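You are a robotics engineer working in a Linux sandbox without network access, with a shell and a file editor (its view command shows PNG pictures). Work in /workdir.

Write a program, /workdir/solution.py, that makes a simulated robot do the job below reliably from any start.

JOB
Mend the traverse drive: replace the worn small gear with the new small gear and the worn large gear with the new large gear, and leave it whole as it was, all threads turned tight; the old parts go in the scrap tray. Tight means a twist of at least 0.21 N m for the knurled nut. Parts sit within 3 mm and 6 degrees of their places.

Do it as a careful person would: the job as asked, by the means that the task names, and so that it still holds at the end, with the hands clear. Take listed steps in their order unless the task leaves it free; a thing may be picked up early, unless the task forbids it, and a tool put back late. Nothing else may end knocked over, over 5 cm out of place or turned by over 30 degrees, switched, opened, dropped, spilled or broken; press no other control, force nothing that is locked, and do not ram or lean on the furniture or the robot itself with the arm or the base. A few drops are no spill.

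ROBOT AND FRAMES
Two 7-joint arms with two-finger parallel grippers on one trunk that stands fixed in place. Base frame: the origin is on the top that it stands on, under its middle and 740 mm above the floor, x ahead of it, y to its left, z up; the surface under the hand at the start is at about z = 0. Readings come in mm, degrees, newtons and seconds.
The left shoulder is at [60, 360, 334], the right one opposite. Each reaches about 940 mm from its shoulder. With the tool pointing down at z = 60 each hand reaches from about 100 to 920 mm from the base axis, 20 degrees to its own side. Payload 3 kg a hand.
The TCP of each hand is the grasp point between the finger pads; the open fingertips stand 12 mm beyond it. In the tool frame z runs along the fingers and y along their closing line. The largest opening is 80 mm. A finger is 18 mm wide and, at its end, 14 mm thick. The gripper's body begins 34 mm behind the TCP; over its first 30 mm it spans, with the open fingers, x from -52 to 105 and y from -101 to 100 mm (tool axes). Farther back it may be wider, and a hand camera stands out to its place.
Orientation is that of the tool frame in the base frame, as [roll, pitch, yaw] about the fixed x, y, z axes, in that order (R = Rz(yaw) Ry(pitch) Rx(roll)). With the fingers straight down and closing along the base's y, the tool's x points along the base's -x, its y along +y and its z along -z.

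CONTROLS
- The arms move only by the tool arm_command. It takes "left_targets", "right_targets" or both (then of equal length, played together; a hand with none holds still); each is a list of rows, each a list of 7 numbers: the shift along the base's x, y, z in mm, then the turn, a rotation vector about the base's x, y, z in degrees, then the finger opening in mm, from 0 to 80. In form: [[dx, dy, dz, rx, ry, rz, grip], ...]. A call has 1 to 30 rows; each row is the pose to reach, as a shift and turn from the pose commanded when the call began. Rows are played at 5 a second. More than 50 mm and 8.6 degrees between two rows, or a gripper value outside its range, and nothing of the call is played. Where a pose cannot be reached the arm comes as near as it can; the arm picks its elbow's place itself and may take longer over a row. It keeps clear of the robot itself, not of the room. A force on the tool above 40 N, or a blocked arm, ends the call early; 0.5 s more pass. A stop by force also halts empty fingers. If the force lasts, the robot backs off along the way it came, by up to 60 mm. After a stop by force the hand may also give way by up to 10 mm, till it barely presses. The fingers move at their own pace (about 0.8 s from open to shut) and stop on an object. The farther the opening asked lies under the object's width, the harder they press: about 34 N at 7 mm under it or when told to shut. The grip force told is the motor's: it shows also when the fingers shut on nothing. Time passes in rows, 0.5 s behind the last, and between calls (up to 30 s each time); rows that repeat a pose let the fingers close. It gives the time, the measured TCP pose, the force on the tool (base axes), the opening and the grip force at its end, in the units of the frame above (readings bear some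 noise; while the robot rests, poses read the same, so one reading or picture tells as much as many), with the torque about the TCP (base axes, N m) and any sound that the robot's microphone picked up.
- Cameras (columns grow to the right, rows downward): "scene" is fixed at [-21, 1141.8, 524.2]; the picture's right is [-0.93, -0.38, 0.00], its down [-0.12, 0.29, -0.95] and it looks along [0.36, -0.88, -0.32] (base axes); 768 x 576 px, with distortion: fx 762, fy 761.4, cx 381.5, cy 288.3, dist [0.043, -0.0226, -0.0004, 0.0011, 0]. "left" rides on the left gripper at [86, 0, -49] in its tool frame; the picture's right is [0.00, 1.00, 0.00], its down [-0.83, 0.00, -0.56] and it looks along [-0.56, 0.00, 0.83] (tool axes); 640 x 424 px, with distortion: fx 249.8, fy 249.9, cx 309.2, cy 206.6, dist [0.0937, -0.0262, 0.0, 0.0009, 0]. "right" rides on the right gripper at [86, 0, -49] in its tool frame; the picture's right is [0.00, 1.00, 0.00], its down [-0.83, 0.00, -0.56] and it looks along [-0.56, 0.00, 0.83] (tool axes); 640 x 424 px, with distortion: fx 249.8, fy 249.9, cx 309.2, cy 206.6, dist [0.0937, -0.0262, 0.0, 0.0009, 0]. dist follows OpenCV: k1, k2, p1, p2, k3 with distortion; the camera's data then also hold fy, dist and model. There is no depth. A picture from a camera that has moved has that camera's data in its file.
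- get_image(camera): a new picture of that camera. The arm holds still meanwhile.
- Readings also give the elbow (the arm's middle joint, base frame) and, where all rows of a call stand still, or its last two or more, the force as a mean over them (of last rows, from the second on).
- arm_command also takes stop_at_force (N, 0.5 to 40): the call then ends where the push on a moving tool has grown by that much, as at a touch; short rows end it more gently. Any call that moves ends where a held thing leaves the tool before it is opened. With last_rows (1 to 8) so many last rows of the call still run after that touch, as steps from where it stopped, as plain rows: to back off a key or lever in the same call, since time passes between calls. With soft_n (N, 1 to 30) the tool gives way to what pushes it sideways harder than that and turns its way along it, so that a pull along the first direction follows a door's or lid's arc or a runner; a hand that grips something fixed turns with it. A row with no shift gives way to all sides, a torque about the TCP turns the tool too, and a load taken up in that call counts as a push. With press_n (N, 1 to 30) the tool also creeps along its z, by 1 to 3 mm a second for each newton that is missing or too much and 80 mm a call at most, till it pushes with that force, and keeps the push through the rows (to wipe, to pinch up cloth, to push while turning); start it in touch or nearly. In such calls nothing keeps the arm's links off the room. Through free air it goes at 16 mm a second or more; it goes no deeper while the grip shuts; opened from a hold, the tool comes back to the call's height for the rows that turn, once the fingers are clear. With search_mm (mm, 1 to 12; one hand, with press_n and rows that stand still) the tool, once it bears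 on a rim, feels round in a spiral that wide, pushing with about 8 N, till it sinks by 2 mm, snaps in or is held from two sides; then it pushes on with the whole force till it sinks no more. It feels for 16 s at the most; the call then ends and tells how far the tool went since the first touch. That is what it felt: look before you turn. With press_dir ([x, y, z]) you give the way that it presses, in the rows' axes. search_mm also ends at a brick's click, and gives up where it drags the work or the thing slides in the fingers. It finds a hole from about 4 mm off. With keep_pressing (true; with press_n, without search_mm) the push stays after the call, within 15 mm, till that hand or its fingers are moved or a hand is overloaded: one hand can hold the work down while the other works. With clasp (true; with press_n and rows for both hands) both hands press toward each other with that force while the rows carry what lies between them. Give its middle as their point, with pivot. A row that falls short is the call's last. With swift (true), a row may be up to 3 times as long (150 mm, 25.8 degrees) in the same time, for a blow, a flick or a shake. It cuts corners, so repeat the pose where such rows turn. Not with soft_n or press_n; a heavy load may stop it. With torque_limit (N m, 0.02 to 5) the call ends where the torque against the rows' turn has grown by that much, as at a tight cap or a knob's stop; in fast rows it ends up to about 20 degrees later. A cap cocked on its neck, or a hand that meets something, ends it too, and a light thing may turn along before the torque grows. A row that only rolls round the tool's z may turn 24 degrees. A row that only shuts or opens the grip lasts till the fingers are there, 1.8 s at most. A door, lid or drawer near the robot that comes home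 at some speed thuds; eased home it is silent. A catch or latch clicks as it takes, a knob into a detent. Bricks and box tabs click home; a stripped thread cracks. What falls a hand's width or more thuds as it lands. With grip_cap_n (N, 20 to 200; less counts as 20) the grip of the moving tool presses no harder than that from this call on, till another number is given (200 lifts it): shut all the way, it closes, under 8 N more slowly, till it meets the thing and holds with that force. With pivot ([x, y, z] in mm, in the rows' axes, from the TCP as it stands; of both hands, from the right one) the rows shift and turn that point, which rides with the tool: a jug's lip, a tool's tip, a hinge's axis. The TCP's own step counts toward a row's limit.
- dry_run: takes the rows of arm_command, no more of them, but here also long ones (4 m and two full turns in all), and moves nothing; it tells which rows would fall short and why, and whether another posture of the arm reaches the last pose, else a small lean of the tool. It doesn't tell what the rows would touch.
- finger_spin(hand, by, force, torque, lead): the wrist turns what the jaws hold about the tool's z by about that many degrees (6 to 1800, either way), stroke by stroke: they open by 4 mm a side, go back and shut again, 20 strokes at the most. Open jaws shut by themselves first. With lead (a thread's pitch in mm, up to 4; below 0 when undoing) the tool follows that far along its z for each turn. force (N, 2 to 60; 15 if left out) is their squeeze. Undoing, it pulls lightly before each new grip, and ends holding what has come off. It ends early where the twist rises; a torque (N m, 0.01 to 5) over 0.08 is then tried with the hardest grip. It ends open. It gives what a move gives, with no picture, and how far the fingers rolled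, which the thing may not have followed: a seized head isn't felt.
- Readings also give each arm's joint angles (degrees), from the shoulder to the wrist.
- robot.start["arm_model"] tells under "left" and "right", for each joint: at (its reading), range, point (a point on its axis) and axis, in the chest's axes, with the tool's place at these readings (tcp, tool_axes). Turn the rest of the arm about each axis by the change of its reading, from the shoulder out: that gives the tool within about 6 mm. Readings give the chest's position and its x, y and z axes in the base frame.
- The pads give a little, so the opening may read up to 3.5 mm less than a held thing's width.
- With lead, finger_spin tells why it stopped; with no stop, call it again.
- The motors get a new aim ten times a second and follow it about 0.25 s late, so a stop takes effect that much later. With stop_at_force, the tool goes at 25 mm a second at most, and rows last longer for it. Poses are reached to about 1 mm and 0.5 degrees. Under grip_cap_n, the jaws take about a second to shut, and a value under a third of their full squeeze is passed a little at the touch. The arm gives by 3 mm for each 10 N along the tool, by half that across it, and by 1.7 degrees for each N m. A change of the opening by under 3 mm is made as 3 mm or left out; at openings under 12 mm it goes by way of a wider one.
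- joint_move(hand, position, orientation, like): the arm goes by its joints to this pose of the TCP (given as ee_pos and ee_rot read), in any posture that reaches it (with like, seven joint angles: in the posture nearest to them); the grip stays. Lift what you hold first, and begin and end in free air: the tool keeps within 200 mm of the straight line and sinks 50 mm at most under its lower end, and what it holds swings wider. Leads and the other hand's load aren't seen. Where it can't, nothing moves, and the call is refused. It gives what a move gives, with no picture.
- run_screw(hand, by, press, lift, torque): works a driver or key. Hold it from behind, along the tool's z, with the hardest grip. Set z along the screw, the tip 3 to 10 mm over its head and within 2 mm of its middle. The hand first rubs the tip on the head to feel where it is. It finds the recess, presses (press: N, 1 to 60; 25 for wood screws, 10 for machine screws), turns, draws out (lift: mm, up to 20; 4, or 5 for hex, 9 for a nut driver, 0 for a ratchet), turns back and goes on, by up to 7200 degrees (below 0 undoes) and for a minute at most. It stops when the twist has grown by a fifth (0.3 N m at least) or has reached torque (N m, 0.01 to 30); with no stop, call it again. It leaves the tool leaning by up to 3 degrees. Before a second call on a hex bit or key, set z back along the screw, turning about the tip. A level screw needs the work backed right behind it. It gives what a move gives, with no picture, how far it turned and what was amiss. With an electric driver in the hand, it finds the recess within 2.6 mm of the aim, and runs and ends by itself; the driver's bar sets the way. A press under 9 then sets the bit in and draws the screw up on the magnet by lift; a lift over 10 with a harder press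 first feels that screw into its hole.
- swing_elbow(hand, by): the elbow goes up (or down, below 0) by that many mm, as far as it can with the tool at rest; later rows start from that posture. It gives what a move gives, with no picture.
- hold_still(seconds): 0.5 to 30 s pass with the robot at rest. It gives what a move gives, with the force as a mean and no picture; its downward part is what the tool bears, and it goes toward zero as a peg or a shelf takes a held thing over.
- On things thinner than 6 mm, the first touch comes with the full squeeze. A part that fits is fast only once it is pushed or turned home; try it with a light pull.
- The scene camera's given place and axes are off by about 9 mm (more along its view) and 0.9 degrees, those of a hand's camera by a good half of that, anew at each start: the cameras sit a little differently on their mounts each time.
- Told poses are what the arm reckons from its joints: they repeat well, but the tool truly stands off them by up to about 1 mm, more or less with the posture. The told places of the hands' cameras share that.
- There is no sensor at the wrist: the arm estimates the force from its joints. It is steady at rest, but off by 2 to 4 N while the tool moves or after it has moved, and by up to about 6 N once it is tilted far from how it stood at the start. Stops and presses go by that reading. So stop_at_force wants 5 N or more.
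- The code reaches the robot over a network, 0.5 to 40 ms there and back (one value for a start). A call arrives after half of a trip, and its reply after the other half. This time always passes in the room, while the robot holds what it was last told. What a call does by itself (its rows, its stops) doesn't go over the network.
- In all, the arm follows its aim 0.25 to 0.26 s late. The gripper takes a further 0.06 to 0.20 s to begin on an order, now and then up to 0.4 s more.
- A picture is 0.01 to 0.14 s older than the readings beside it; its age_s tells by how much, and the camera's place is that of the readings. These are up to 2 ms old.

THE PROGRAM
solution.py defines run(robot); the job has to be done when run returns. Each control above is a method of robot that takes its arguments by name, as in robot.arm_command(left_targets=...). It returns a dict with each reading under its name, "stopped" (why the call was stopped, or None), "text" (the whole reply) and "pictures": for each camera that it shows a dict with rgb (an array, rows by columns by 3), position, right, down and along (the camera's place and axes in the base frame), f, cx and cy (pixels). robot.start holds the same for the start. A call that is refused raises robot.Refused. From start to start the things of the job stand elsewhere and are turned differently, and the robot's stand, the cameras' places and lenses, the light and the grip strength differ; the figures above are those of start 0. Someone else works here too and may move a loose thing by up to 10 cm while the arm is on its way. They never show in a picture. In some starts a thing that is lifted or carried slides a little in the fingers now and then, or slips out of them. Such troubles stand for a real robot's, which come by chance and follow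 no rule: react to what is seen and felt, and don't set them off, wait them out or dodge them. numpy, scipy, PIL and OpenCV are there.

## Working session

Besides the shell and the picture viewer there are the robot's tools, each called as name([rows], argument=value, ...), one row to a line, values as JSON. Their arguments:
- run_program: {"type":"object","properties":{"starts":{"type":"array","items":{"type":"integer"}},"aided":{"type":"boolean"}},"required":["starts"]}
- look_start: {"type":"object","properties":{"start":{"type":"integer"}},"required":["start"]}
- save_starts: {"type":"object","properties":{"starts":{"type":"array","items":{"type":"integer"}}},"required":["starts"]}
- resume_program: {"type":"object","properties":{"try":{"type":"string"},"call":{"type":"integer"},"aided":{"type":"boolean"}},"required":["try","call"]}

Start 0 reads:
time_s: 0.0
left_ee_pos: [460.4, 404.1, 307.6]
left_ee_rot: [-179.8, 0.0, -179.9]
left_wrist_force: [0.0, 0.0, -0.1]
left_moment: [0.01, 0.0, 0.02]
left_grip_width: 79.9
left_gripper_force: 0.0
left_joint angles: [-7.3, -23.7, 0.9, 147.0, 0.6, 56.7, -6.7]
left_elbow: [8.9, 352.0, 657.0]
right_ee_pos: [637.6, -67.1, 290.0]
right_ee_rot: [180.0, 0.0, -180.0]
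right_wrist_force: [-0.2, 0.1, 0.0]
right_moment: [-0.01, 0.0, 0.01]
right_grip_width: 79.9
right_gripper_force: 0.0
right_joint angles: [22.6, 19.3, 4.9, 98.9, -1.8, 61.9, 28.0]
right_elbow: [225.0, -283.9, 605.0]
chest position: [0.1, -0.0, 333.8]
chest axes: [[1.0, 0.0, 0.0], [0.0, 1.0, 0.0], [0.0, 0.0, 1.0]]
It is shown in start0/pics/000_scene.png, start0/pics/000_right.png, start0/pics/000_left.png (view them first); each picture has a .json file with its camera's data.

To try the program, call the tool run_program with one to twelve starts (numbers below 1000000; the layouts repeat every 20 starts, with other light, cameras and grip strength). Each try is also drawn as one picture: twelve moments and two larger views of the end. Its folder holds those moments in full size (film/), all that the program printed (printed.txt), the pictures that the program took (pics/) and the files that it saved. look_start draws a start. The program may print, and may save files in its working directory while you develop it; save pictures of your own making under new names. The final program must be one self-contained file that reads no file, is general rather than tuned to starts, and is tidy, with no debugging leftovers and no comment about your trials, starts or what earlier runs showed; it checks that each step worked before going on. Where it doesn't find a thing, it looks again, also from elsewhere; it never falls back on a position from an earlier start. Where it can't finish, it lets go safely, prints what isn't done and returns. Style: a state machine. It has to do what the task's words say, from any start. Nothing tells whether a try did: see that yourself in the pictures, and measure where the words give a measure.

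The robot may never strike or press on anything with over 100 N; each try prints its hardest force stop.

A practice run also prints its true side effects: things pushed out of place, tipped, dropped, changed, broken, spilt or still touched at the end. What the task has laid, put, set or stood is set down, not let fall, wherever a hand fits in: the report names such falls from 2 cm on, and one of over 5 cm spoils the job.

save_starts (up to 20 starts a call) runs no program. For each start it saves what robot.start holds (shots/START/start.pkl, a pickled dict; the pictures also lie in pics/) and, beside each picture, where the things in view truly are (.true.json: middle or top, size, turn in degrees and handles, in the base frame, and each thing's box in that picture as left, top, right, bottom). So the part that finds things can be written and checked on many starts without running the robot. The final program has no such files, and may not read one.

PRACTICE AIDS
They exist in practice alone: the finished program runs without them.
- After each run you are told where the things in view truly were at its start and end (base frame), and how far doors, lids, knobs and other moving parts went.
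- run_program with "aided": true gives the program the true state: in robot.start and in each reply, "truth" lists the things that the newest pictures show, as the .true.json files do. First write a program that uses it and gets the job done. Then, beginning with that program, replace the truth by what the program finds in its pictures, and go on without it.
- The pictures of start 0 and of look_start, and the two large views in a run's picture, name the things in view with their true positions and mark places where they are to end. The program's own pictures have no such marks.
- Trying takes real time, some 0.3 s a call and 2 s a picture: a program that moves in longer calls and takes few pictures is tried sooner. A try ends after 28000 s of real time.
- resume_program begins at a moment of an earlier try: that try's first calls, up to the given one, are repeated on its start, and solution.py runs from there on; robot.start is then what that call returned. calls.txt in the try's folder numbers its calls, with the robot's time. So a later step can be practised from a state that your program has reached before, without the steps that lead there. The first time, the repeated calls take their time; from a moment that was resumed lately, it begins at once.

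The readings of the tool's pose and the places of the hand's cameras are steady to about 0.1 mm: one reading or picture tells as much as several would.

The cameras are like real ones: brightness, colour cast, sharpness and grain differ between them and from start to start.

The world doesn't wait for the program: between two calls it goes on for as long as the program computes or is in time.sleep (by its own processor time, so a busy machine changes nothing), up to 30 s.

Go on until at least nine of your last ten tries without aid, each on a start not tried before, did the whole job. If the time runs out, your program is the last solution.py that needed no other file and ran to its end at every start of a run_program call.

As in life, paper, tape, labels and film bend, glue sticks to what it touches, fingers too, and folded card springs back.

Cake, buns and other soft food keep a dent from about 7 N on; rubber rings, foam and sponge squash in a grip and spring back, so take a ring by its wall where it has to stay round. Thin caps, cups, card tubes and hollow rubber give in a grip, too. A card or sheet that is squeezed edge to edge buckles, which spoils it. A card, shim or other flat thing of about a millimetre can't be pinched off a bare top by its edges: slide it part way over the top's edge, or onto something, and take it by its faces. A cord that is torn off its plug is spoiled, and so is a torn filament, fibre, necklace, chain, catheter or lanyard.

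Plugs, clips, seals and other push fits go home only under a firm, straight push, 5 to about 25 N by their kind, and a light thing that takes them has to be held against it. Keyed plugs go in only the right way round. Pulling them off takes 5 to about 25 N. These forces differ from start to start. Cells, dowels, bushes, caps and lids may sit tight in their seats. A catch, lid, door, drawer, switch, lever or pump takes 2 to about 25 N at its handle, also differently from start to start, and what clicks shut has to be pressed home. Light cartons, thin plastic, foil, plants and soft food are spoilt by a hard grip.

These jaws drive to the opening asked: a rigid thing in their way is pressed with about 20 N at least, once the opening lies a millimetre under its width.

```bash
cd /workdir; ls -laR . | head -50; cat start0/pics/*.json; nproc; free -g; python3 -c "import sys, numpy, scipy, cv2; print(sys.version, numpy.__version__, scipy.__version__, cv2.__version__)"
```

```text
.:
total 16
drwxr-xr-x  4 agent agent 4096 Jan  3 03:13 .
drwxr-xr-x 22 root  root  4096 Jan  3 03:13 ..
drwxr-xr-x  2 agent agent 4096 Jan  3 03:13 pics
drwxr-xr-x  3 agent agent 4096 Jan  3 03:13 start0

./pics:
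total 8
drwxr-xr-x 2 agent agent 4096 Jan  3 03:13 .
drwxr-xr-x 4 agent agent 4096 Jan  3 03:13 ..

./start0:
total 12
drwxr-xr-x 3 agent agent 4096 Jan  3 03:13 .
drwxr-xr-x 4 agent agent 4096 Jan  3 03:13 ..
drwxr-xr-x 2 agent agent 4096 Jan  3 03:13 pics

./start0/pics:
total 1336
drwxr-xr-x 2 agent agent   4096 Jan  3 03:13 .
drwxr-xr-x 3 agent agent   4096 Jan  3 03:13 ..
-rw-r--r-- 1 agent agent    269 Jan  1  1970 000_left.json
-rw-r--r-- 1 agent agent 317744 Jan  1  1970 000_left.png
-rw-r--r-- 1 agent agent    263 Jan  1  1970 000_right.json
-rw-r--r-- 1 agent agent 417961 Jan  1  1970 000_right.png
-rw-r--r-- 1 agent agent    275 Jan  1  1970 000_scene.json
-rw-r--r-- 1 agent agent 604050 Jan  1  1970 000_scene.png
{"position": [374.2, 404.9, 357.0], "right": [-0.0015, 1.0, -0.0037], "down": [0.8276, 0.0034, 0.5614], "along": [0.5614, -0.0023, -0.8276], "f": 249.8, "cx": 309.2, "cy": 206.6, "fy": 249.9, "dist": [0.0937, -0.0262, 0.0, 0.0009, 0], "model": "radial", "age_s": 0.043}{"position": [552.3, -68.7, 338.1], "right": [-0.0007, 1.0, -0.0005], "down": [0.8271, 0.0009, 0.562], "along": [0.562, 0.0, -0.8271], "f": 249.8, "cx": 309.2, "cy": 206.6, "fy": 249.9, "dist": [0.0937, -0.0262, 0.0, 0.0009, 0], "model": "radial", "age_s": 0.034}{"position": [-21.0, 1141.8, 524.2], "right": [-0.9265, -0.3762, 0.0], "down": [-0.1194, 0.2941, -0.9483], "along": [0.3568, -0.8786, -0.3174], "f": 762.0, "cx": 381.5, "cy": 288.3, "fy": 761.4, "dist": [0.043, -0.0226, -0.0004, 0.0011, 0], "model": "radial", "age_s": 0.023}2
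               total        used        free      shared  buff/cache   available
Mem:               3           0           3           0           0           3
Swap:              0           0           0
3.13.15 (main, Aug  5 2026, 12:25:43) [GCC 15.3.0] 2.3.5 1.16.1 4.12.0
```

View /workdir/start0/pics/000_scene.png

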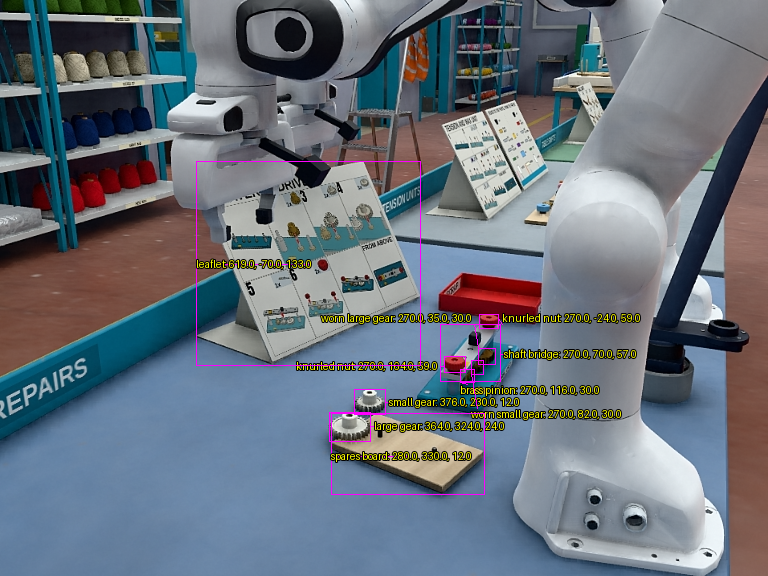

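View /workdir/start0/pics/000_right.png

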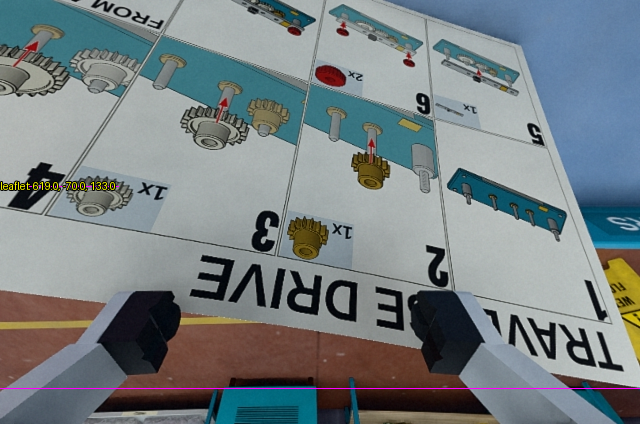

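View /workdir/start0/pics/000_left.png

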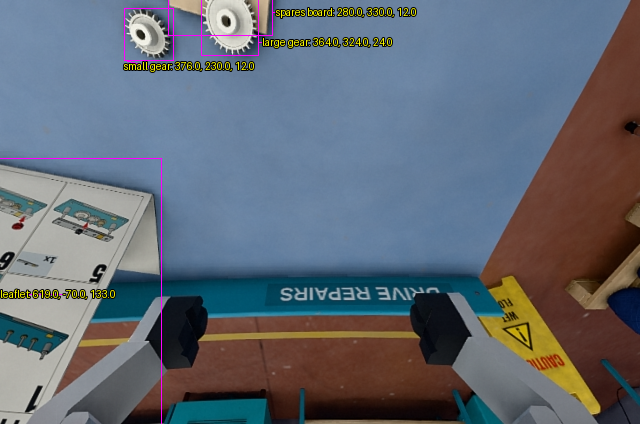

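save_starts(starts=[0,1,2,3,4,5,6,7,8,9,10,11,12,13,14,15,16,17,18,19])

```text
shots/0: start.pkl, pics/000_scene.true.json, pics/000_right.true.json, pics/000_left.true.json
shots/1: start.pkl, pics/000_scene.true.json, pics/000_right.true.json, pics/000_left.true.json
shots/2: start.pkl, pics/000_scene.true.json, pics/000_right.true.json, pics/000_left.true.json
shots/3: start.pkl, pics/000_scene.true.json, pics/000_right.true.json, pics/000_left.true.json
shots/4: start.pkl, pics/000_scene.true.json, pics/000_right.true.json, pics/000_left.true.json
shots/5: start.pkl, pics/000_scene.true.json, pics/000_right.true.json, pics/000_left.true.json
shots/6: start.pkl, pics/000_scene.true.json, pics/000_right.true.json, pics/000_left.true.json
shots/7: start.pkl, pics/000_scene.true.json, pics/000_right.true.json, pics/000_left.true.json
shots/8: start.pkl, pics/000_scene.true.json, pics/000_right.true.json, pics/000_left.true.json
shots/9: start.pkl, pics/000_scene.true.json, pics/000_right.true.json, pics/000_left.true.json
shots/10: start.pkl, pics/000_scene.true.json, pics/000_right.true.json, pics/000_left.true.json
shots/11: start.pkl, pics/000_scene.true.json, pics/000_right.true.json, pics/000_left.true.json
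shots/12: start.pkl, pics/000_scene.true.json, pics/000_right.true.json, pics/000_left.true.json
shots/13: start.pkl, pics/000_scene.true.json, pics/000_right.true.json, pics/000_left.true.json
shots/14: start.pkl, pics/000_scene.true.json, pics/000_right.true.json, pics/000_left.true.json
shots/15: start.pkl, pics/000_scene.true.json, pics/000_right.true.json, pics/000_left.true.json
shots/16: start.pkl, pics/000_scene.true.json, pics/000_right.true.json, pics/000_left.true.json
shots/17: start.pkl, pics/000_scene.true.json, pics/000_right.true.json, pics/000_left.true.json
shots/18: start.pkl, pics/000_scene.true.json, pics/000_right.true.json, pics/000_left.true.json
shots/19: start.pkl, pics/000_scene.true.json, pics/000_right.true.json, pics/000_left.true.json
```

look_start(start=1)

```text
time_s: 0.0
left_ee_pos: [531.5, 411.2, 281.8]
left_ee_rot: [-180.0, 0.0, -179.9]
left_wrist_force: [0.0, 0.0, 0.0]
left_moment: [0.0, 0.0, 0.0]
left_grip_width: 80.0
left_gripper_force: 0.0
left_joint angles: [-8.4, -8.9, 2.1, 136.7, 0.4, 52.2, -6.4]
left_elbow: [91.9, 362.0, 659.1]
right_ee_pos: [545.5, -127.0, 279.4]
right_ee_rot: [180.0, -0.1, 180.0]
right_wrist_force: [0.2, -0.3, 0.1]
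right_moment: [0.03, 0.03, -0.01]
right_grip_width: 80.0
right_gripper_force: 0.1
right_joint angles: [21.1, 1.8, 4.5, 124.5, -0.2, 53.8, 25.8]
right_elbow: [144.2, -321.1, 646.9]
chest position: [0.0, -0.0, 334.1]
chest axes: [[1.0, 0.0004, 0.0], [-0.0004, 1.0, 0.0], [0.0, 0.0, 1.0]]
pictures: runs/002_start1/pics/000_scene.png, runs/002_start1/pics/000_right.png, runs/002_start1/pics/000_left.png
```

```bash
cd /workdir; cat shots/0/pics/000_scene.true.json; echo; python3 -c "
import pickle
d=pickle.load(open('shots/0/start.pkl','rb'))
for k,v in d.items():
    if k=='pictures':
        for c,p in v.items(): print(c,{a:(b if a!='rgb' else b.shape) for a,b in p.items()})
    else: print(k,repr(v))
"
```

```text
{"time_s": 0.0, "things": [{"name": "brass pinion", "centre": [270.0, 116.0, 30.0], "size": [32.0, 31.0, 24.0], "yaw": -90.0, "tilt": 0, "foot_top_z": [18.0, 42.0], "box": [460, 369, 474, 382]}, {"name": "small gear", "centre": [376.0, 230.0, 12.0], "size": [43.0, 43.0, 24.0], "yaw": 133.0, "tilt": 0, "foot_top_z": [0.0, 24.0], "box": [354, 389, 385, 414]}, {"name": "large gear", "centre": [364.0, 324.0, 24.0], "size": [56.0, 55.0, 24.0], "yaw": 175.0, "tilt": 0, "foot_top_z": [12.0, 36.0], "box": [329, 412, 370, 441]}, {"name": "shaft bridge", "centre": [270.0, 70.0, 57.0], "size": [220.0, 32.0, 26.0], "yaw": -90.0, "tilt": 0, "foot_top_z": [44.0, 70.0], "box": [440, 324, 500, 381]}, {"name": "knurled nut", "centre": [270.0, 164.0, 59.0], "size": [30.0, 29.0, 16.0], "yaw": -90.0, "tilt": 0, "foot_top_z": [51.0, 67.0], "box": [444, 356, 465, 372]}, {"name": "knurled nut", "centre": [270.0, -24.0, 59.0], "size": [30.0, 29.0, 16.0], "yaw": -90.0, "tilt": 0, "foot_top_z": [51.0, 67.0], "box": [479, 314, 498, 328]}, {"name": "worn small gear", "centre": [270.0, 82.0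, 30.0], "size": [43.0, 43.0, 24.0], "yaw": -90.0, "tilt": 0, "foot_top_z": [18.0, 42.0], "box": [471, 360, 483, 374]}, {"name": "worn large gear", "centre": [270.0, 35.0, 30.0], "size": [56.0, 55.0, 24.0], "yaw": -90.0, "tilt": 0, "foot_top_z": [18.0, 42.0], "box": [478, 348, 495, 364]}, {"name": "leaflet", "centre": [619.0, -70.0, 133.0], "size": [420.0, 193.0, 265.0], "yaw": -105.0, "tilt": 0, "foot_top_z": [0.0, 265.0], "box": [196, 161, 420, 365]}, {"name": "spares board", "centre": [280.0, 330.0, 12.0], "size": [100.0, 170.0, 24.0], "yaw": -103.0, "tilt": 0, "foot_top_z": [0.0, 24.0], "box": [331, 413, 484, 494]}]}
stopped None
text 'time_s: 0.0\nleft_ee_pos: [460.4, 404.1, 307.6]\nleft_ee_rot: [-179.8, 0.0, -179.9]\nleft_wrist_force: [0.0, 0.0, -0.1]\nleft_moment: [0.01, 0.0, 0.02]\nleft_grip_width: 79.9\nleft_gripper_force: 0.0\nleft_joint angles: [-7.3, -23.7, 0.9, 147.0, 0.6, 56.7, -6.7]\nleft_elbow: [8.9, 352.0, 657.0]\nright_ee_pos: [637.6, -67.1, 290.0]\nright_ee_rot: [180.0, 0.0, -180.0]\nright_wrist_force: [-0.2, 0.1, 0.0]\nright_moment: [-0.01, 0.0, 0.01]\nright_grip_width: 79.9\nright_gripper_force: 0.0\nright_joint angles: [22.6, 19.3, 4.9, 98.9, -1.8, 61.9, 28.0]\nright_elbow: [225.0, -283.9, 605.0]\nchest position: [0.1, -0.0, 333.8]\nchest axes: [[1.0, 0.0, 0.0], [0.0, 1.0, 0.0], [0.0, 0.0, 1.0]]'
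time_s 0.0
left_ee_pos [460.4, 404.1, 307.6]
left_ee_rot [-179.8, 0.0, -179.9]
left_wrist_force [0.0, 0.0, -0.1]
left_moment [0.01, 0.0, 0.02]
left_grip_width 79.9
left_gripper_force 0.0
left_joint angles [-7.3, -23.7, 0.9, 147.0, 0.6, 56.7, -6.7]
left_elbow [8.9, 352.0, 657.0]
right_ee_pos [637.6, -67.1, 290.0]
right_ee_rot [180.0, 0.0, -180.0]
right_wrist_force [-0.2, 0.1, 0.0]
right_moment [-0.01, 0.0, 0.01]
right_grip_width 79.9
right_gripper_force 0.0
right_joint angles [22.6, 19.3, 4.9, 98.9, -1.8, 61.9, 28.0]
right_elbow [225.0, -283.9, 605.0]
chest position [0.1, -0.0, 333.8]
chest axes [[1.0, 0.0, 0.0], [0.0, 1.0, 0.0], [0.0, 0.0, 1.0]]
scene {'position': array([ -21. , 1141.8,  524.2]), 'right': array([-0.9265, -0.3762,  0.    ]), 'down': array([-0.1194,  0.2941, -0.9483]), 'along': array([ 0.3568, -0.8786, -0.3174]), 'f': 762.0, 'cx': 381.5, 'cy': 288.3, 'fy': 761.4, 'dist': array([ 0.043 , -0.0226, -0.0004,  0.0011,  0.    ]), 'model': 'radial', 'age_s': 0.023, 'rgb': (576, 768, 3)}
right {'position': array([552.3, -68.7, 338.1]), 'right': array([-7.e-04,  1.e+00, -5.e-04]), 'down': array([0.8271, 0.0009, 0.562 ]), 'along': array([ 0.562 ,  0.    , -0.8271]), 'f': 249.8, 'cx': 309.2, 'cy': 206.6, 'fy': 249.9, 'dist': array([ 0.0937, -0.0262,  0.    ,  0.0009,  0.    ]), 'model': 'radial', 'age_s': 0.034, 'rgb': (424, 640, 3)}
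left {'position': array([374.2, 404.9, 357. ]), 'right': array([-0.0015,  1.    , -0.0037]), 'down': array([0.8276, 0.0034, 0.5614]), 'along': array([ 0.5614, -0.0023, -0.8276]), 'f': 249.8, 'cx': 309.2, 'cy': 206.6, 'fy': 249.9, 'dist': array([ 0.0937, -0.0262,  0.    ,  0.0009,  0.    ]), 'model': 'radial', 'age_s': 0.043, 'rgb': (424, 640, 3)}
arm_model {'left': {'at': [-7.29, -23.67, 0.91, 147.0, 0.64, 56.7, -6.72], 'range': [[-164.0, 164.0], [-99.0, 99.0], [-164.0, 164.0], [6.0, 174.0], [-164.0, 164.0], [-33.0, 179.0], [-209.0, 119.0]], 'point': [[60.0, 360.0, 0.0], [60.0, 360.0, 0.0], [-65.9, 343.9, 289.4], [9.3, 352.2, 322.6], [373.0, 394.3, 180.5], [373.0, 394.3, 180.5], [460.4, 404.4, 73.5]], 'axis': [[0.0, 0.0, -1.0], [-0.127, 0.9919, 0.0], [0.3983, 0.051, -0.9159], [-0.1124, 0.9936, 0.0064], [-0.8298, -0.0974, 0.5495], [-0.1186, 0.9929, -0.003], [0.0002, 0.003, 1.0]], 'slides': [False, False, False, False, False, False, False], 'tcp': [460.3, 404.1, -26.5], 'tool_axes': [[-1.0, -0.0015, 0.0002], [-0.0015, 1.0, -0.003], [-0.0002, -0.003, -1.0]]}, 'right': {'at': [22.56, 19.27, 4.88, 98.93, -1.83, 61.87, 28.0], 'range': [[-164.0, 164.0], [-99.0, 99.0], [-164.0, 164.0], [6.0, 174.0], [-164.0, 164.0], [-33.0, 179.0], [-209.0, 119.0]], 'point': [[60.0, -360.0, 0.0], [60.0, -360.0, 0.0], [156.3, -320.0, 298.3], [225.3, -283.7, 271.2], [559.8, -108.7, 163.0], [559.8, -108.7, 163.0], [637.5, -67.3, 56.0]], 'axis': [[0.0, 0.0, 1.0], [-0.3837, 0.9235, 0.0], [0.3047, 0.1266, 0.944], [-0.4564, 0.8893, 0.0281], [0.7786, 0.4144, -0.4712], [-0.4699, 0.8827, -0.0001], [0.0003, 0.0001, -1.0]], 'slides': [False, False, False, False, False, False, False], 'tcp': [637.5, -67.3, -44.0], 'tool_axes': [[-1.0, -0.0005, -0.0003], [-0.0005, 1.0, 0.0001], [0.0003, 0.0001, -1.0]]}}
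```

View /workdir/runs/002_start1/pics/000_scene.png

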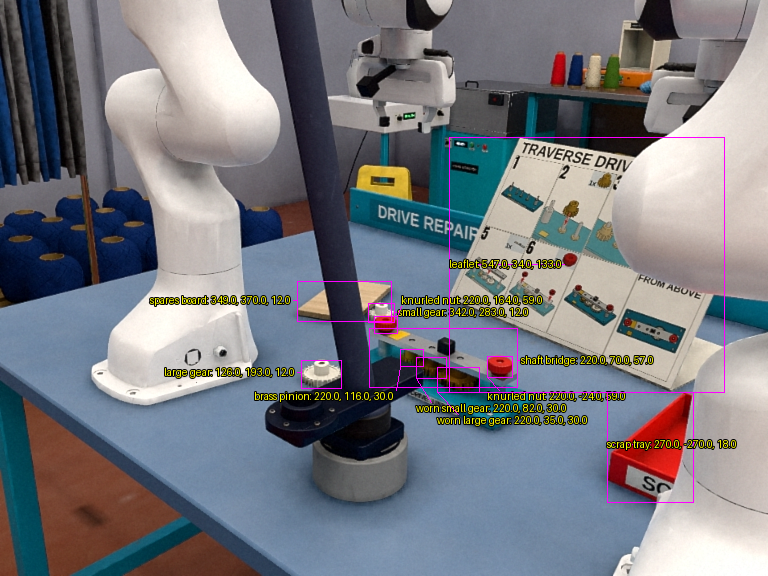

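```bash
cd /workdir; cat > lay.py <<'E'
import json,pickle,numpy as np
for s in range(20):
    th={}
    for c in ['scene','left','right']:
        for t in json.load(open(f'shots/{s}/pics/000_{c}.true.json'))['things']:
            th[(t['name'],tuple(t['centre']))]=t
    d=pickle.load(open(f'shots/{s}/start.pkl','rb'))
    print('==',s,d['left_ee_pos'],d['right_ee_pos'],d['pictures']['scene']['position'],d['chest position'], d['arm_model']['left']['point'][0], d['pictures']['left']['f'],d['pictures']['left']['rgb'].shape)
    for k in sorted(th):
        t=th[k]; print('   ',t['name'],t['centre'],t['size'],t['yaw'],t['tilt'],{a:b for a,b in t.items() if a not in('name','centre','size','yaw','tilt','box','foot_top_z')} or '')
E
python3 lay.py
python3 - <<'E'
from PIL import Image
for k in range(2):
    im=Image.new('RGB',(512*4,384*3))
    for i in range(10):
        im.paste(Image.open(f'/workdir/shots/{k*10+i}/pics/000_scene.png').resize((512,384)),((i%4)*512,(i//4)*384))
    im.save(f'/workdir/pics/scenes{k}.png')
E
```

```text
== 0 [460.4, 404.1, 307.6] [637.6, -67.1, 290.0] [ -21.  1141.8  524.2] [0.1, -0.0, 333.8] [60.0, 360.0, 0.0] 249.8 (424, 640, 3)
    brass pinion [270.0, 116.0, 30.0] [32.0, 31.0, 24.0] -90.0 0 
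    knurled nut [270.0, -24.0, 59.0] [30.0, 29.0, 16.0] -90.0 0 
    knurled nut [270.0, 164.0, 59.0] [30.0, 29.0, 16.0] -90.0 0 
    large gear [364.0, 324.0, 24.0] [56.0, 55.0, 24.0] 175.0 0 
    leaflet [619.0, -70.0, 133.0] [420.0, 193.0, 265.0] -105.0 0 
    shaft bridge [270.0, 70.0, 57.0] [220.0, 32.0, 26.0] -90.0 0 
    small gear [376.0, 230.0, 12.0] [43.0, 43.0, 24.0] 133.0 0 
    spares board [280.0, 330.0, 12.0] [100.0, 170.0, 24.0] -103.0 0 
    worn large gear [270.0, 35.0, 30.0] [56.0, 55.0, 24.0] -90.0 0 
    worn small gear [270.0, 82.0, 30.0] [43.0, 43.0, 24.0] -90.0 0 
== 1 [531.5, 411.2, 281.8] [545.5, -127.0, 279.4] [-513.7 -482.4  478.7] [0.0, -0.0, 334.1] [60.0, 360.0, 0.0] 249.8 (424, 640, 3)
    brass pinion [220.0, 116.0, 30.0] [32.0, 31.0, 24.0] -90.0 0 
    knurled nut [220.0, -24.0, 59.0] [30.0, 29.0, 16.0] -90.0 0 
    knurled nut [220.0, 164.0, 59.0] [30.0, 29.0, 16.0] -90.0 0 
    large gear [126.0, 193.0, 12.0] [56.0, 55.0, 24.0] 8.0 0 
    leaflet [547.0, 34.0, 133.0] [420.0, 193.0, 265.0] -99.0 0 
    scrap tray [270.0, -270.0, 18.0] [150.0, 190.0, 35.0] -90.0 0 
    shaft bridge [220.0, 70.0, 57.0] [220.0, 32.0, 26.0] -90.0 0 
    small gear [342.0, 283.0, 12.0] [43.0, 43.0, 24.0] -32.0 0 
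    spares board [349.0, 370.0, 12.0] [100.0, 170.0, 24.0] -68.0 0 
    worn large gear [220.0, 35.0, 30.0] [56.0, 55.0, 24.0] -90.0 0 
    worn small gear [220.0, 82.0, 30.0] [43.0, 43.0, 24.0] -90.0 0 Traceback (most recent call last):
  File "/workdir/lay.py", line 6, in <module>
    th[(t['name'],tuple(t['centre']))]=t
                        ~^^^^^^^^^^
KeyError: 'centre'
```

View /workdir/pics/scenes0.png

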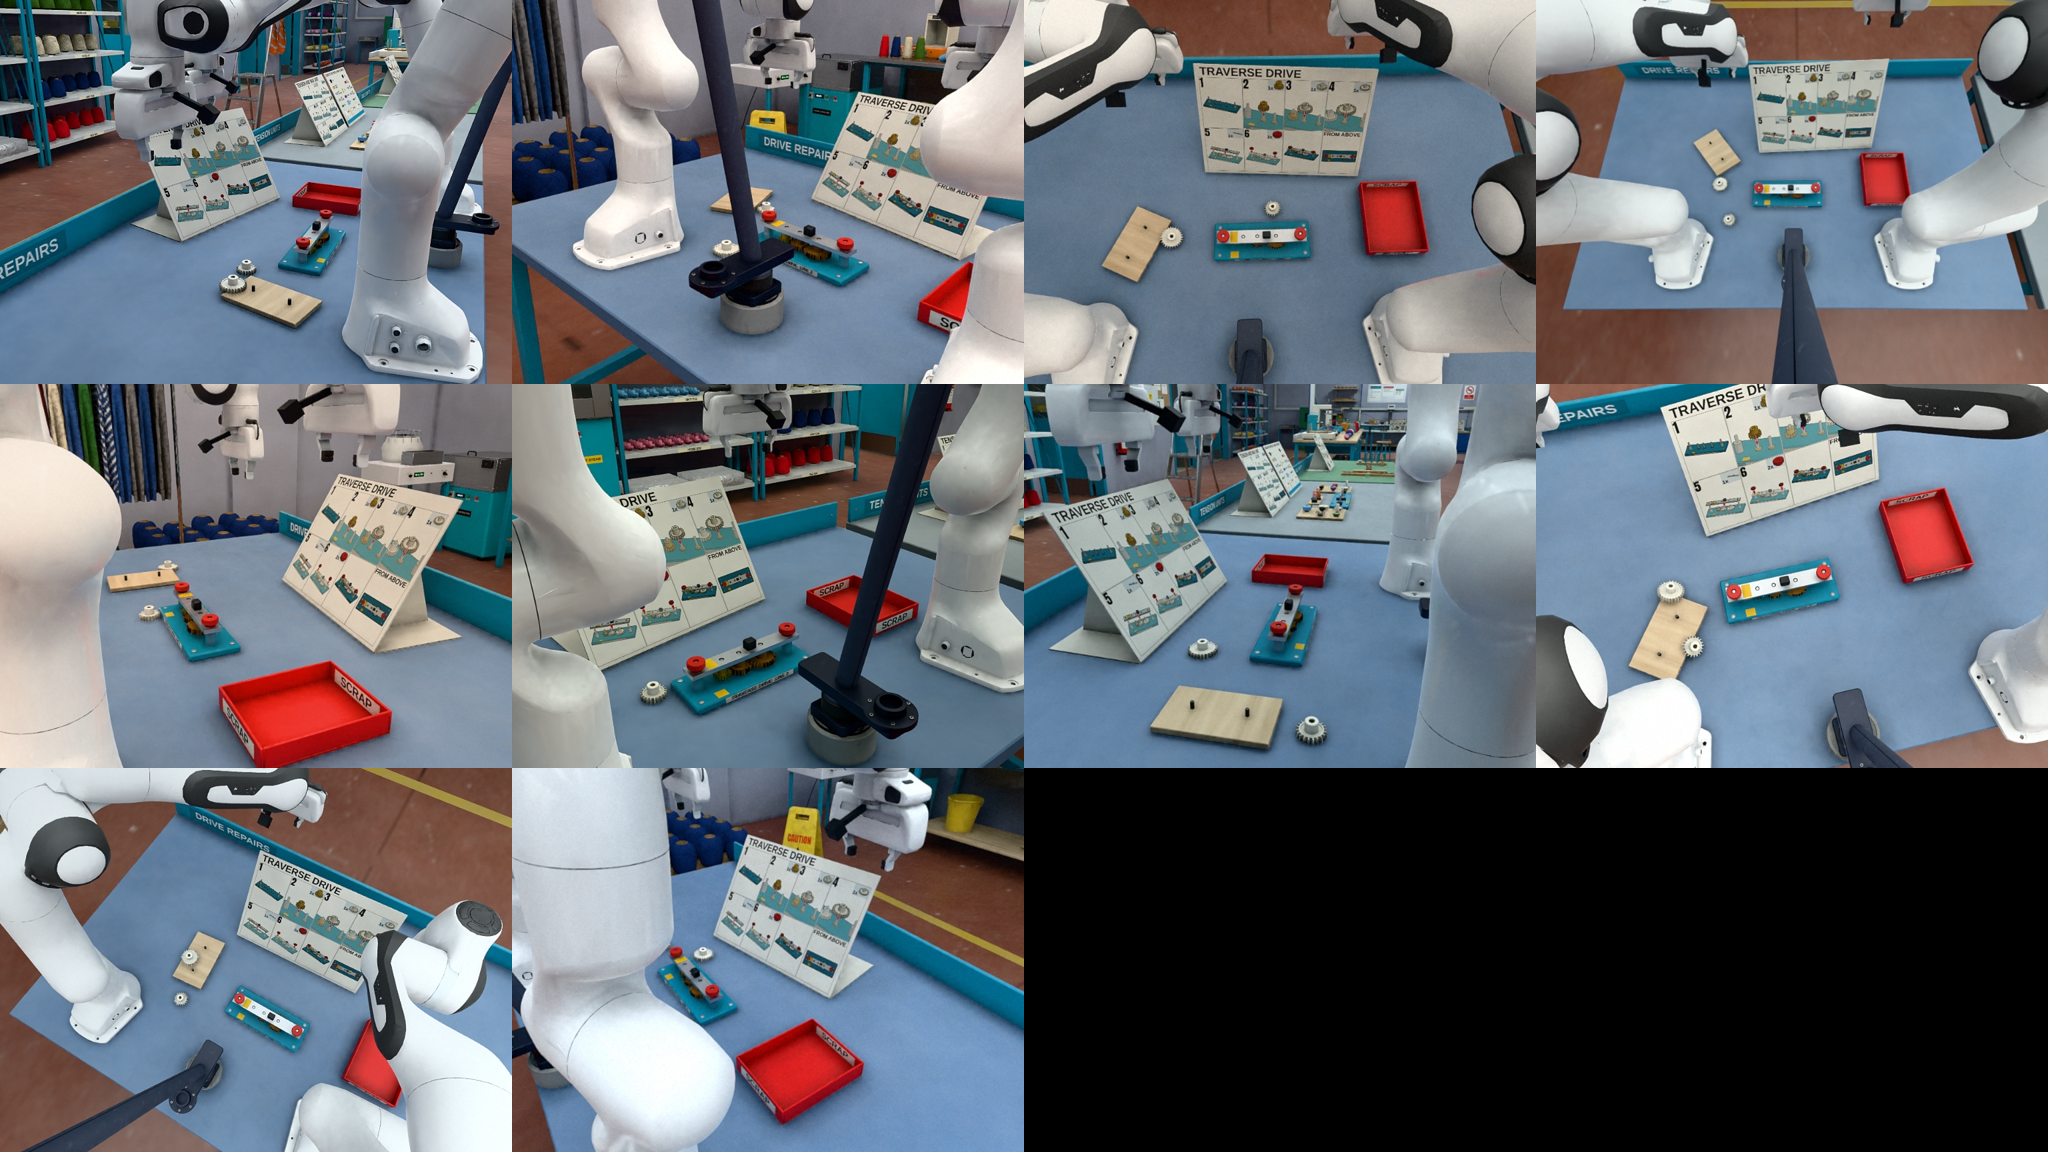

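```bash
cd /workdir; cat > lay.py <<'E'
import json,pickle,numpy as np
for s in range(20):
    th={}
    for c in ['scene','left','right']:
        for t in json.load(open(f'shots/{s}/pics/000_{c}.true.json'))['things']:
            if 'centre' not in t: print('??',t); continue
            th[(t['name'],tuple(t['centre']))]=t
    d=pickle.load(open(f'shots/{s}/start.pkl','rb'))
    print('==',s,d['left_ee_pos'],d['right_ee_pos'],d['chest position'], d['arm_model']['left']['point'][0], d['pictures']['left']['f'],d['pictures']['right']['f'])
    print('   ','; '.join(f"{th[k]['name']} {[int(v) for v in th[k]['centre']]} {int(th[k]['yaw'])}"+(f" T{th[k]['tilt']}" if th[k]['tilt'] else '') for k in sorted(th) if not th[k]['name'].startswith(('worn','knurl'))))
E
python3 lay.py
```

```text
== 0 [460.4, 404.1, 307.6] [637.6, -67.1, 290.0] [0.1, -0.0, 333.8] [60.0, 360.0, 0.0] 249.8 249.8
    brass pinion [270, 116, 30] -90; large gear [364, 324, 24] 175; leaflet [619, -70, 133] -105; shaft bridge [270, 70, 57] -90; small gear [376, 230, 12] 133; spares board [280, 330, 12] -103
== 1 [531.5, 411.2, 281.8] [545.5, -127.0, 279.4] [0.0, -0.0, 334.1] [60.0, 360.0, 0.0] 249.8 249.8
    brass pinion [220, 116, 30] -90; large gear [126, 193, 12] 8; leaflet [547, 34, 133] -99; scrap tray [270, -270, 18] -90; shaft bridge [220, 70, 57] -90; small gear [342, 283, 12] -32; spares board [349, 370, 12] -68
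?? {'name': 'scrap tray', 'top': [320.0, -370.0, 4.0], 'size': [134.0, 174.0], 'yaw': -90.0}
?? {'name': 'scrap tray', 'top': [320.0, -370.0, 4.0], 'size': [134.0, 174.0], 'yaw': -90.0}
?? {'name': 'scrap tray', 'top': [320.0, -370.0, 4.0], 'size': [134.0, 174.0], 'yaw': -90.0}
== 2 [498.2, 201.1, 368.9] [598.4, -272.2, 347.3] [0.1, -0.0, 334.0] [60.0, 360.0, 0.0] 249.8 249.8
    brass pinion [270, 16, 30] -90; large gear [284, 199, 18] -172 T14; leaflet [552, -92, 133] -93; scrap tray [320, -370, 18] -90; shaft bridge [270, -30, 57] -90; small gear [357, -59, 12] -141; spares board [274, 285, 12] -115
?? {'name': 'scrap tray', 'top': [270.0, -320.0, 4.0], 'size': [134.0, 174.0], 'yaw': -90.0}
?? {'name': 'scrap tray', 'top': [270.0, -320.0, 4.0], 'size': [134.0, 174.0], 'yaw': -90.0}
?? {'name': 'scrap tray', 'top': [270.0, -320.0, 4.0], 'size': [134.0, 174.0], 'yaw': -90.0}
== 3 [489.7, 224.3, 280.6] [646.2, -264.3, 318.1] [-0.0, 0.0, 334.1] [60.0, 360.0, 0.0] 249.8 249.8
    large gear [255, 260, 12] 73; leaflet [489, -79, 133] -87; shaft bridge [220, 20, 57] -90; small gear [125, 217, 12] -49; spares board [384, 284, 12] -53
?? {'name': 'scrap tray', 'top': [370.0, -320.0, 4.0], 'size': [134.0, 174.0], 'yaw': -90.0}
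?? {'name': 'scrap tray', 'top': [370.0, -320.0, 4.0], 'size': [134.0, 174.0], 'yaw': -90.0}
?? {'name': 'scrap tray', 'top': [370.0, -320.0, 4.0], 'size': [134.0, 174.0], 'yaw': -90.0}
== 4 [541.9, 315.9, 270.1] [515.7, -172.3, 343.7] [0.1, 0.1, 334.0] [60.0, 360.0, 0.0] 249.8 249.8
    brass pinion [320, 66, 30] -90; large gear [364, 432, 12] -37; leaflet [690, -2, 133] -94; scrap tray [370, -320, 18] -90; shaft bridge [320, 20, 57] -90; small gear [249, 124, 12] -116; spares board [280, 355, 12] -92
== 5 [510.2, 282.4, 317.3] [487.9, -182.3, 337.3] [-0.1, 0.1, 333.9] [60.0, 360.0, 0.0] 249.8 249.8
    brass pinion [220, 66, 30] -90; leaflet [504, 36, 133] -82; scrap tray [270, -320, 18] -90; shaft bridge [220, 20, 57] -90; small gear [261, 174, 12] -137
== 6 [543.8, 162.9, 346.7] [589.3, -293.4, 338.8] [-0.1, -0.1, 334.0] [60.0, 360.0, 0.0] 249.8 249.8
    brass pinion [320, 16, 30] -90; large gear [462, 76, 12] 170; leaflet [637, -76, 133] -93; scrap tray [370, -370, 18] -90; shaft bridge [320, -30, 57] -90; small gear [234, 256, 12] -49; spares board [370, 250, 12] -90
?? {'name': 'scrap tray', 'top': [370.0, -270.0, 4.0], 'size': [134.0, 174.0], 'yaw': -90.0}
?? {'name': 'scrap tray', 'top': [370.0, -270.0, 4.0], 'size': [134.0, 174.0], 'yaw': -90.0}
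?? {'name': 'scrap tray', 'top': [370.0, -270.0, 4.0], 'size': [134.0, 174.0], 'yaw': -90.0}
== 7 [528.0, 450.5, 367.1] [482.4, -54.0, 358.5] [-0.1, 0.0, 334.1] [60.0, 360.0, 0.0] 249.8 249.8
    brass pinion [320, 116, 30] -90; large gear [369, 294, 23] 1 T25; leaflet [603, 4, 133] -83; scrap tray [370, -270, 18] -90; shaft bridge [320, 70, 57] -90; small gear [238, 268, 21] 166 T27
?? {'name': 'scrap tray', 'top': [270.0, -420.0, 4.0], 'size': [134.0, 174.0], 'yaw': -90.0}
?? {'name': 'scrap tray', 'top': [270.0, -420.0, 4.0], 'size': [134.0, 174.0], 'yaw': -90.0}
?? {'name': 'scrap tray', 'top': [270.0, -420.0, 4.0], 'size': [134.0, 174.0], 'yaw': -90.0}
== 8 [634.2, 123.5, 339.2] [409.8, -317.5, 286.3] [-0.1, -0.1, 334.0] [60.0, 360.0, 0.0] 249.8 249.8
    large gear [266, 225, 24] 100; leaflet [515, -67, 133] -89; scrap tray [270, -420, 18] -90; shaft bridge [220, -80, 57] -90; small gear [141, 177, 12] -33
?? {'name': 'scrap tray', 'top': [370.0, -270.0, 4.0], 'size': [134.0, 174.0], 'yaw': -90.0}
?? {'name': 'scrap tray', 'top': [370.0, -270.0, 4.0], 'size': [134.0, 174.0], 'yaw': -90.0}
?? {'name': 'scrap tray', 'top': [370.0, -270.0, 4.0], 'size': [134.0, 174.0], 'yaw': -90.0}
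== 9 [483.0, 362.8, 341.3] [607.9, -158.7, 347.4] [0.1, 0.0, 334.2] [60.0, 360.0, 0.0] 249.8 249.8
    brass pinion [320, 116, 30] -90; large gear [405, 191, 12] 147; leaflet [615, 83, 133] -78; scrap tray [370, -270, 18] -90; shaft bridge [320, 70, 57] -90; spares board [261, 322, 12] -84
?? {'name': 'scrap tray', 'top': [270.0, -320.0, 4.0], 'size': [134.0, 174.0], 'yaw': -90.0}
?? {'name': 'scrap tray', 'top': [270.0, -320.0, 4.0], 'size': [134.0, 174.0], 'yaw': -90.0}
?? {'name': 'scrap tray', 'top': [270.0, -320.0, 4.0], 'size': [134.0, 174.0], 'yaw': -90.0}
== 10 [556.8, 180.7, 325.5] [494.7, -249.7, 348.4] [0.1, 0.1, 334.0] [60.0, 360.0, 0.0] 249.8 249.8
    brass pinion [220, 66, 30] -90; large gear [123, 46, 12] 45; leaflet [584, -24, 133] -86; scrap tray [270, -320, 18] -90; shaft bridge [220, 20, 57] -90; small gear [350, 158, 12] -54; spares board [270, 300, 12] -90
?? {'name': 'scrap tray', 'top': [320.0, -320.0, 4.0], 'size': [134.0, 174.0], 'yaw': -90.0}
?? {'name': 'scrap tray', 'top': [320.0, -320.0, 4.0], 'size': [134.0, 174.0], 'yaw': -90.0}
?? {'name': 'scrap tray', 'top': [320.0, -320.0, 4.0], 'size': [134.0, 174.0], 'yaw': -90.0}
== 11 [514.3, 216.5, 287.7] [541.6, -234.0, 344.8] [0.1, -0.1, 334.1] [60.0, 360.0, 0.0] 249.8 249.8
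    large gear [421, 210, 12] 81; leaflet [597, -126, 133] -73; scrap tray [320, -320, 18] -90; shaft bridge [270, 20, 57] -90; small gear [220, 345, 24] -114; spares board [234, 334, 12] -73
?? {'name': 'scrap tray', 'top': [320.0, -270.0, 4.0], 'size': [134.0, 174.0], 'yaw': -90.0}
?? {'name': 'scrap tray', 'top': [320.0, -270.0, 4.0], 'size': [134.0, 174.0], 'yaw': -90.0}
?? {'name': 'scrap tray', 'top': [320.0, -270.0, 4.0], 'size': [134.0, 174.0], 'yaw': -90.0}
== 12 [539.2, 428.2, 315.6] [536.8, -45.1, 282.6] [0.2, -0.1, 333.9] [60.0, 360.0, 0.0] 249.8 249.8
    brass pinion [270, 116, 30] -90; large gear [236, 302, 24] -77; leaflet [676, 165, 133] -89; scrap tray [320, -270, 18] -90; shaft bridge [270, 70, 57] -90; small gear [355, 77, 12] 88; spares board [321, 309, 12] -95
?? {'name': 'scrap tray', 'top': [320.0, -370.0, 4.0], 'size': [134.0, 174.0], 'yaw': -90.0}
?? {'name': 'scrap tray', 'top': [320.0, -370.0, 4.0], 'size': [134.0, 174.0], 'yaw': -90.0}
?? {'name': 'scrap tray', 'top': [320.0, -370.0, 4.0], 'size': [134.0, 174.0], 'yaw': -90.0}
== 13 [656.6, 130.4, 365.0] [573.7, -337.8, 265.7] [0.0, 0.2, 334.1] [60.0, 360.0, 0.0] 249.8 249.8
    brass pinion [270, 16, 30] -90; large gear [436, 132, 12] -132; leaflet [538, -186, 133] -87; scrap tray [320, -370, 18] -90; shaft bridge [270, -30, 57] -90; small gear [347, 96, 12] -43
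?? {'name': 'scrap tray', 'top': [370.0, -320.0, 4.0], 'size': [134.0, 174.0], 'yaw': -90.0}
?? {'name': 'scrap tray', 'top': [370.0, -320.0, 4.0], 'size': [134.0, 174.0], 'yaw': -90.0}
?? {'name': 'scrap tray', 'top': [370.0, -320.0, 4.0], 'size': [134.0, 174.0], 'yaw': -90.0}
== 14 [545.4, 282.9, 277.8] [605.2, -298.7, 292.3] [-0.1, 0.1, 334.2] [60.0, 360.0, 0.0] 249.8 249.8
    brass pinion [320, 66, 30] -90; large gear [378, 184, 12] 40; leaflet [624, 25, 133] -91; scrap tray [370, -320, 18] -90; shaft bridge [320, 20, 57] -90; small gear [477, 194, 12] 111; spares board [370, 300, 12] -90
== 15 [540.7, 226.0, 362.9] [585.9, -235.3, 304.1] [-0.1, -0.1, 333.7] [60.0, 360.0, 0.0] 249.8 249.8
    brass pinion [270, 66, 30] -90; large gear [178, 121, 12] 42; leaflet [662, 71, 133] -92; scrap tray [320, -320, 18] -90; shaft bridge [270, 20, 57] -90; small gear [256, 316, 24] 121; spares board [304, 287, 12] -69
?? {'name': 'scrap tray', 'top': [370.0, -270.0, 4.0], 'size': [134.0, 174.0], 'yaw': -90.0}
?? {'name': 'scrap tray', 'top': [370.0, -270.0, 4.0], 'size': [134.0, 174.0], 'yaw': -90.0}
?? {'name': 'scrap tray', 'top': [370.0, -270.0, 4.0], 'size': [134.0, 174.0], 'yaw': -90.0}
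== 16 [507.1, 422.1, 294.6] [559.2, -127.0, 265.2] [-0.1, -0.0, 334.0] [60.0, 360.0, 0.0] 249.8 249.8
    large gear [397, 454, 18] -105 T14; leaflet [667, 31, 133] -70; scrap tray [370, -270, 18] -90; shaft bridge [320, 70, 57] -90; small gear [460, 116, 12] -146; spares board [405, 380, 12] -82
?? {'name': 'scrap tray', 'top': [320.0, -420.0, 4.0], 'size': [134.0, 174.0], 'yaw': -90.0}
?? {'name': 'scrap tray', 'top': [320.0, -420.0, 4.0], 'size': [134.0, 174.0], 'yaw': -90.0}
?? {'name': 'scrap tray', 'top': [320.0, -420.0, 4.0], 'size': [134.0, 174.0], 'yaw': -90.0}
== 17 [551.1, 98.6, 270.2] [424.7, -391.6, 329.8] [0.2, 0.2, 334.0] [60.0, 360.0, 0.0] 249.8 249.8
    brass pinion [270, -34, 30] -90; leaflet [640, 37, 133] -83; scrap tray [320, -420, 18] -90; shaft bridge [270, -80, 57] -90; spares board [320, 200, 12] -90
?? {'name': 'scrap tray', 'top': [370.0, -270.0, 4.0], 'size': [134.0, 174.0], 'yaw': -90.0}
?? {'name': 'scrap tray', 'top': [370.0, -270.0, 4.0], 'size': [134.0, 174.0], 'yaw': -90.0}
?? {'name': 'scrap tray', 'top': [370.0, -270.0, 4.0], 'size': [134.0, 174.0], 'yaw': -90.0}
== 18 [495.4, 425.1, 286.0] [670.6, -59.5, 271.4] [-0.0, 0.0, 333.9] [60.0, 360.0, 0.0] 249.8 249.8
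    large gear [229, 299, 12] 72; leaflet [661, 40, 133] -69; shaft bridge [320, 70, 57] -90; small gear [420, 388, 24] -157; spares board [396, 366, 12] -110
== 19 [508.7, 176.2, 283.3] [492.4, -265.9, 268.3] [0.0, -0.2, 334.1] [60.0, 360.0, 0.0] 249.8 249.8
    brass pinion [320, 16, 30] -90; large gear [347, 333, 24] -71; leaflet [694, -101, 133] -89; scrap tray [370, -370, 18] -90; shaft bridge [320, -30, 57] -90; small gear [248, 86, 12] -125; spares board [331, 298, 12] -89
```

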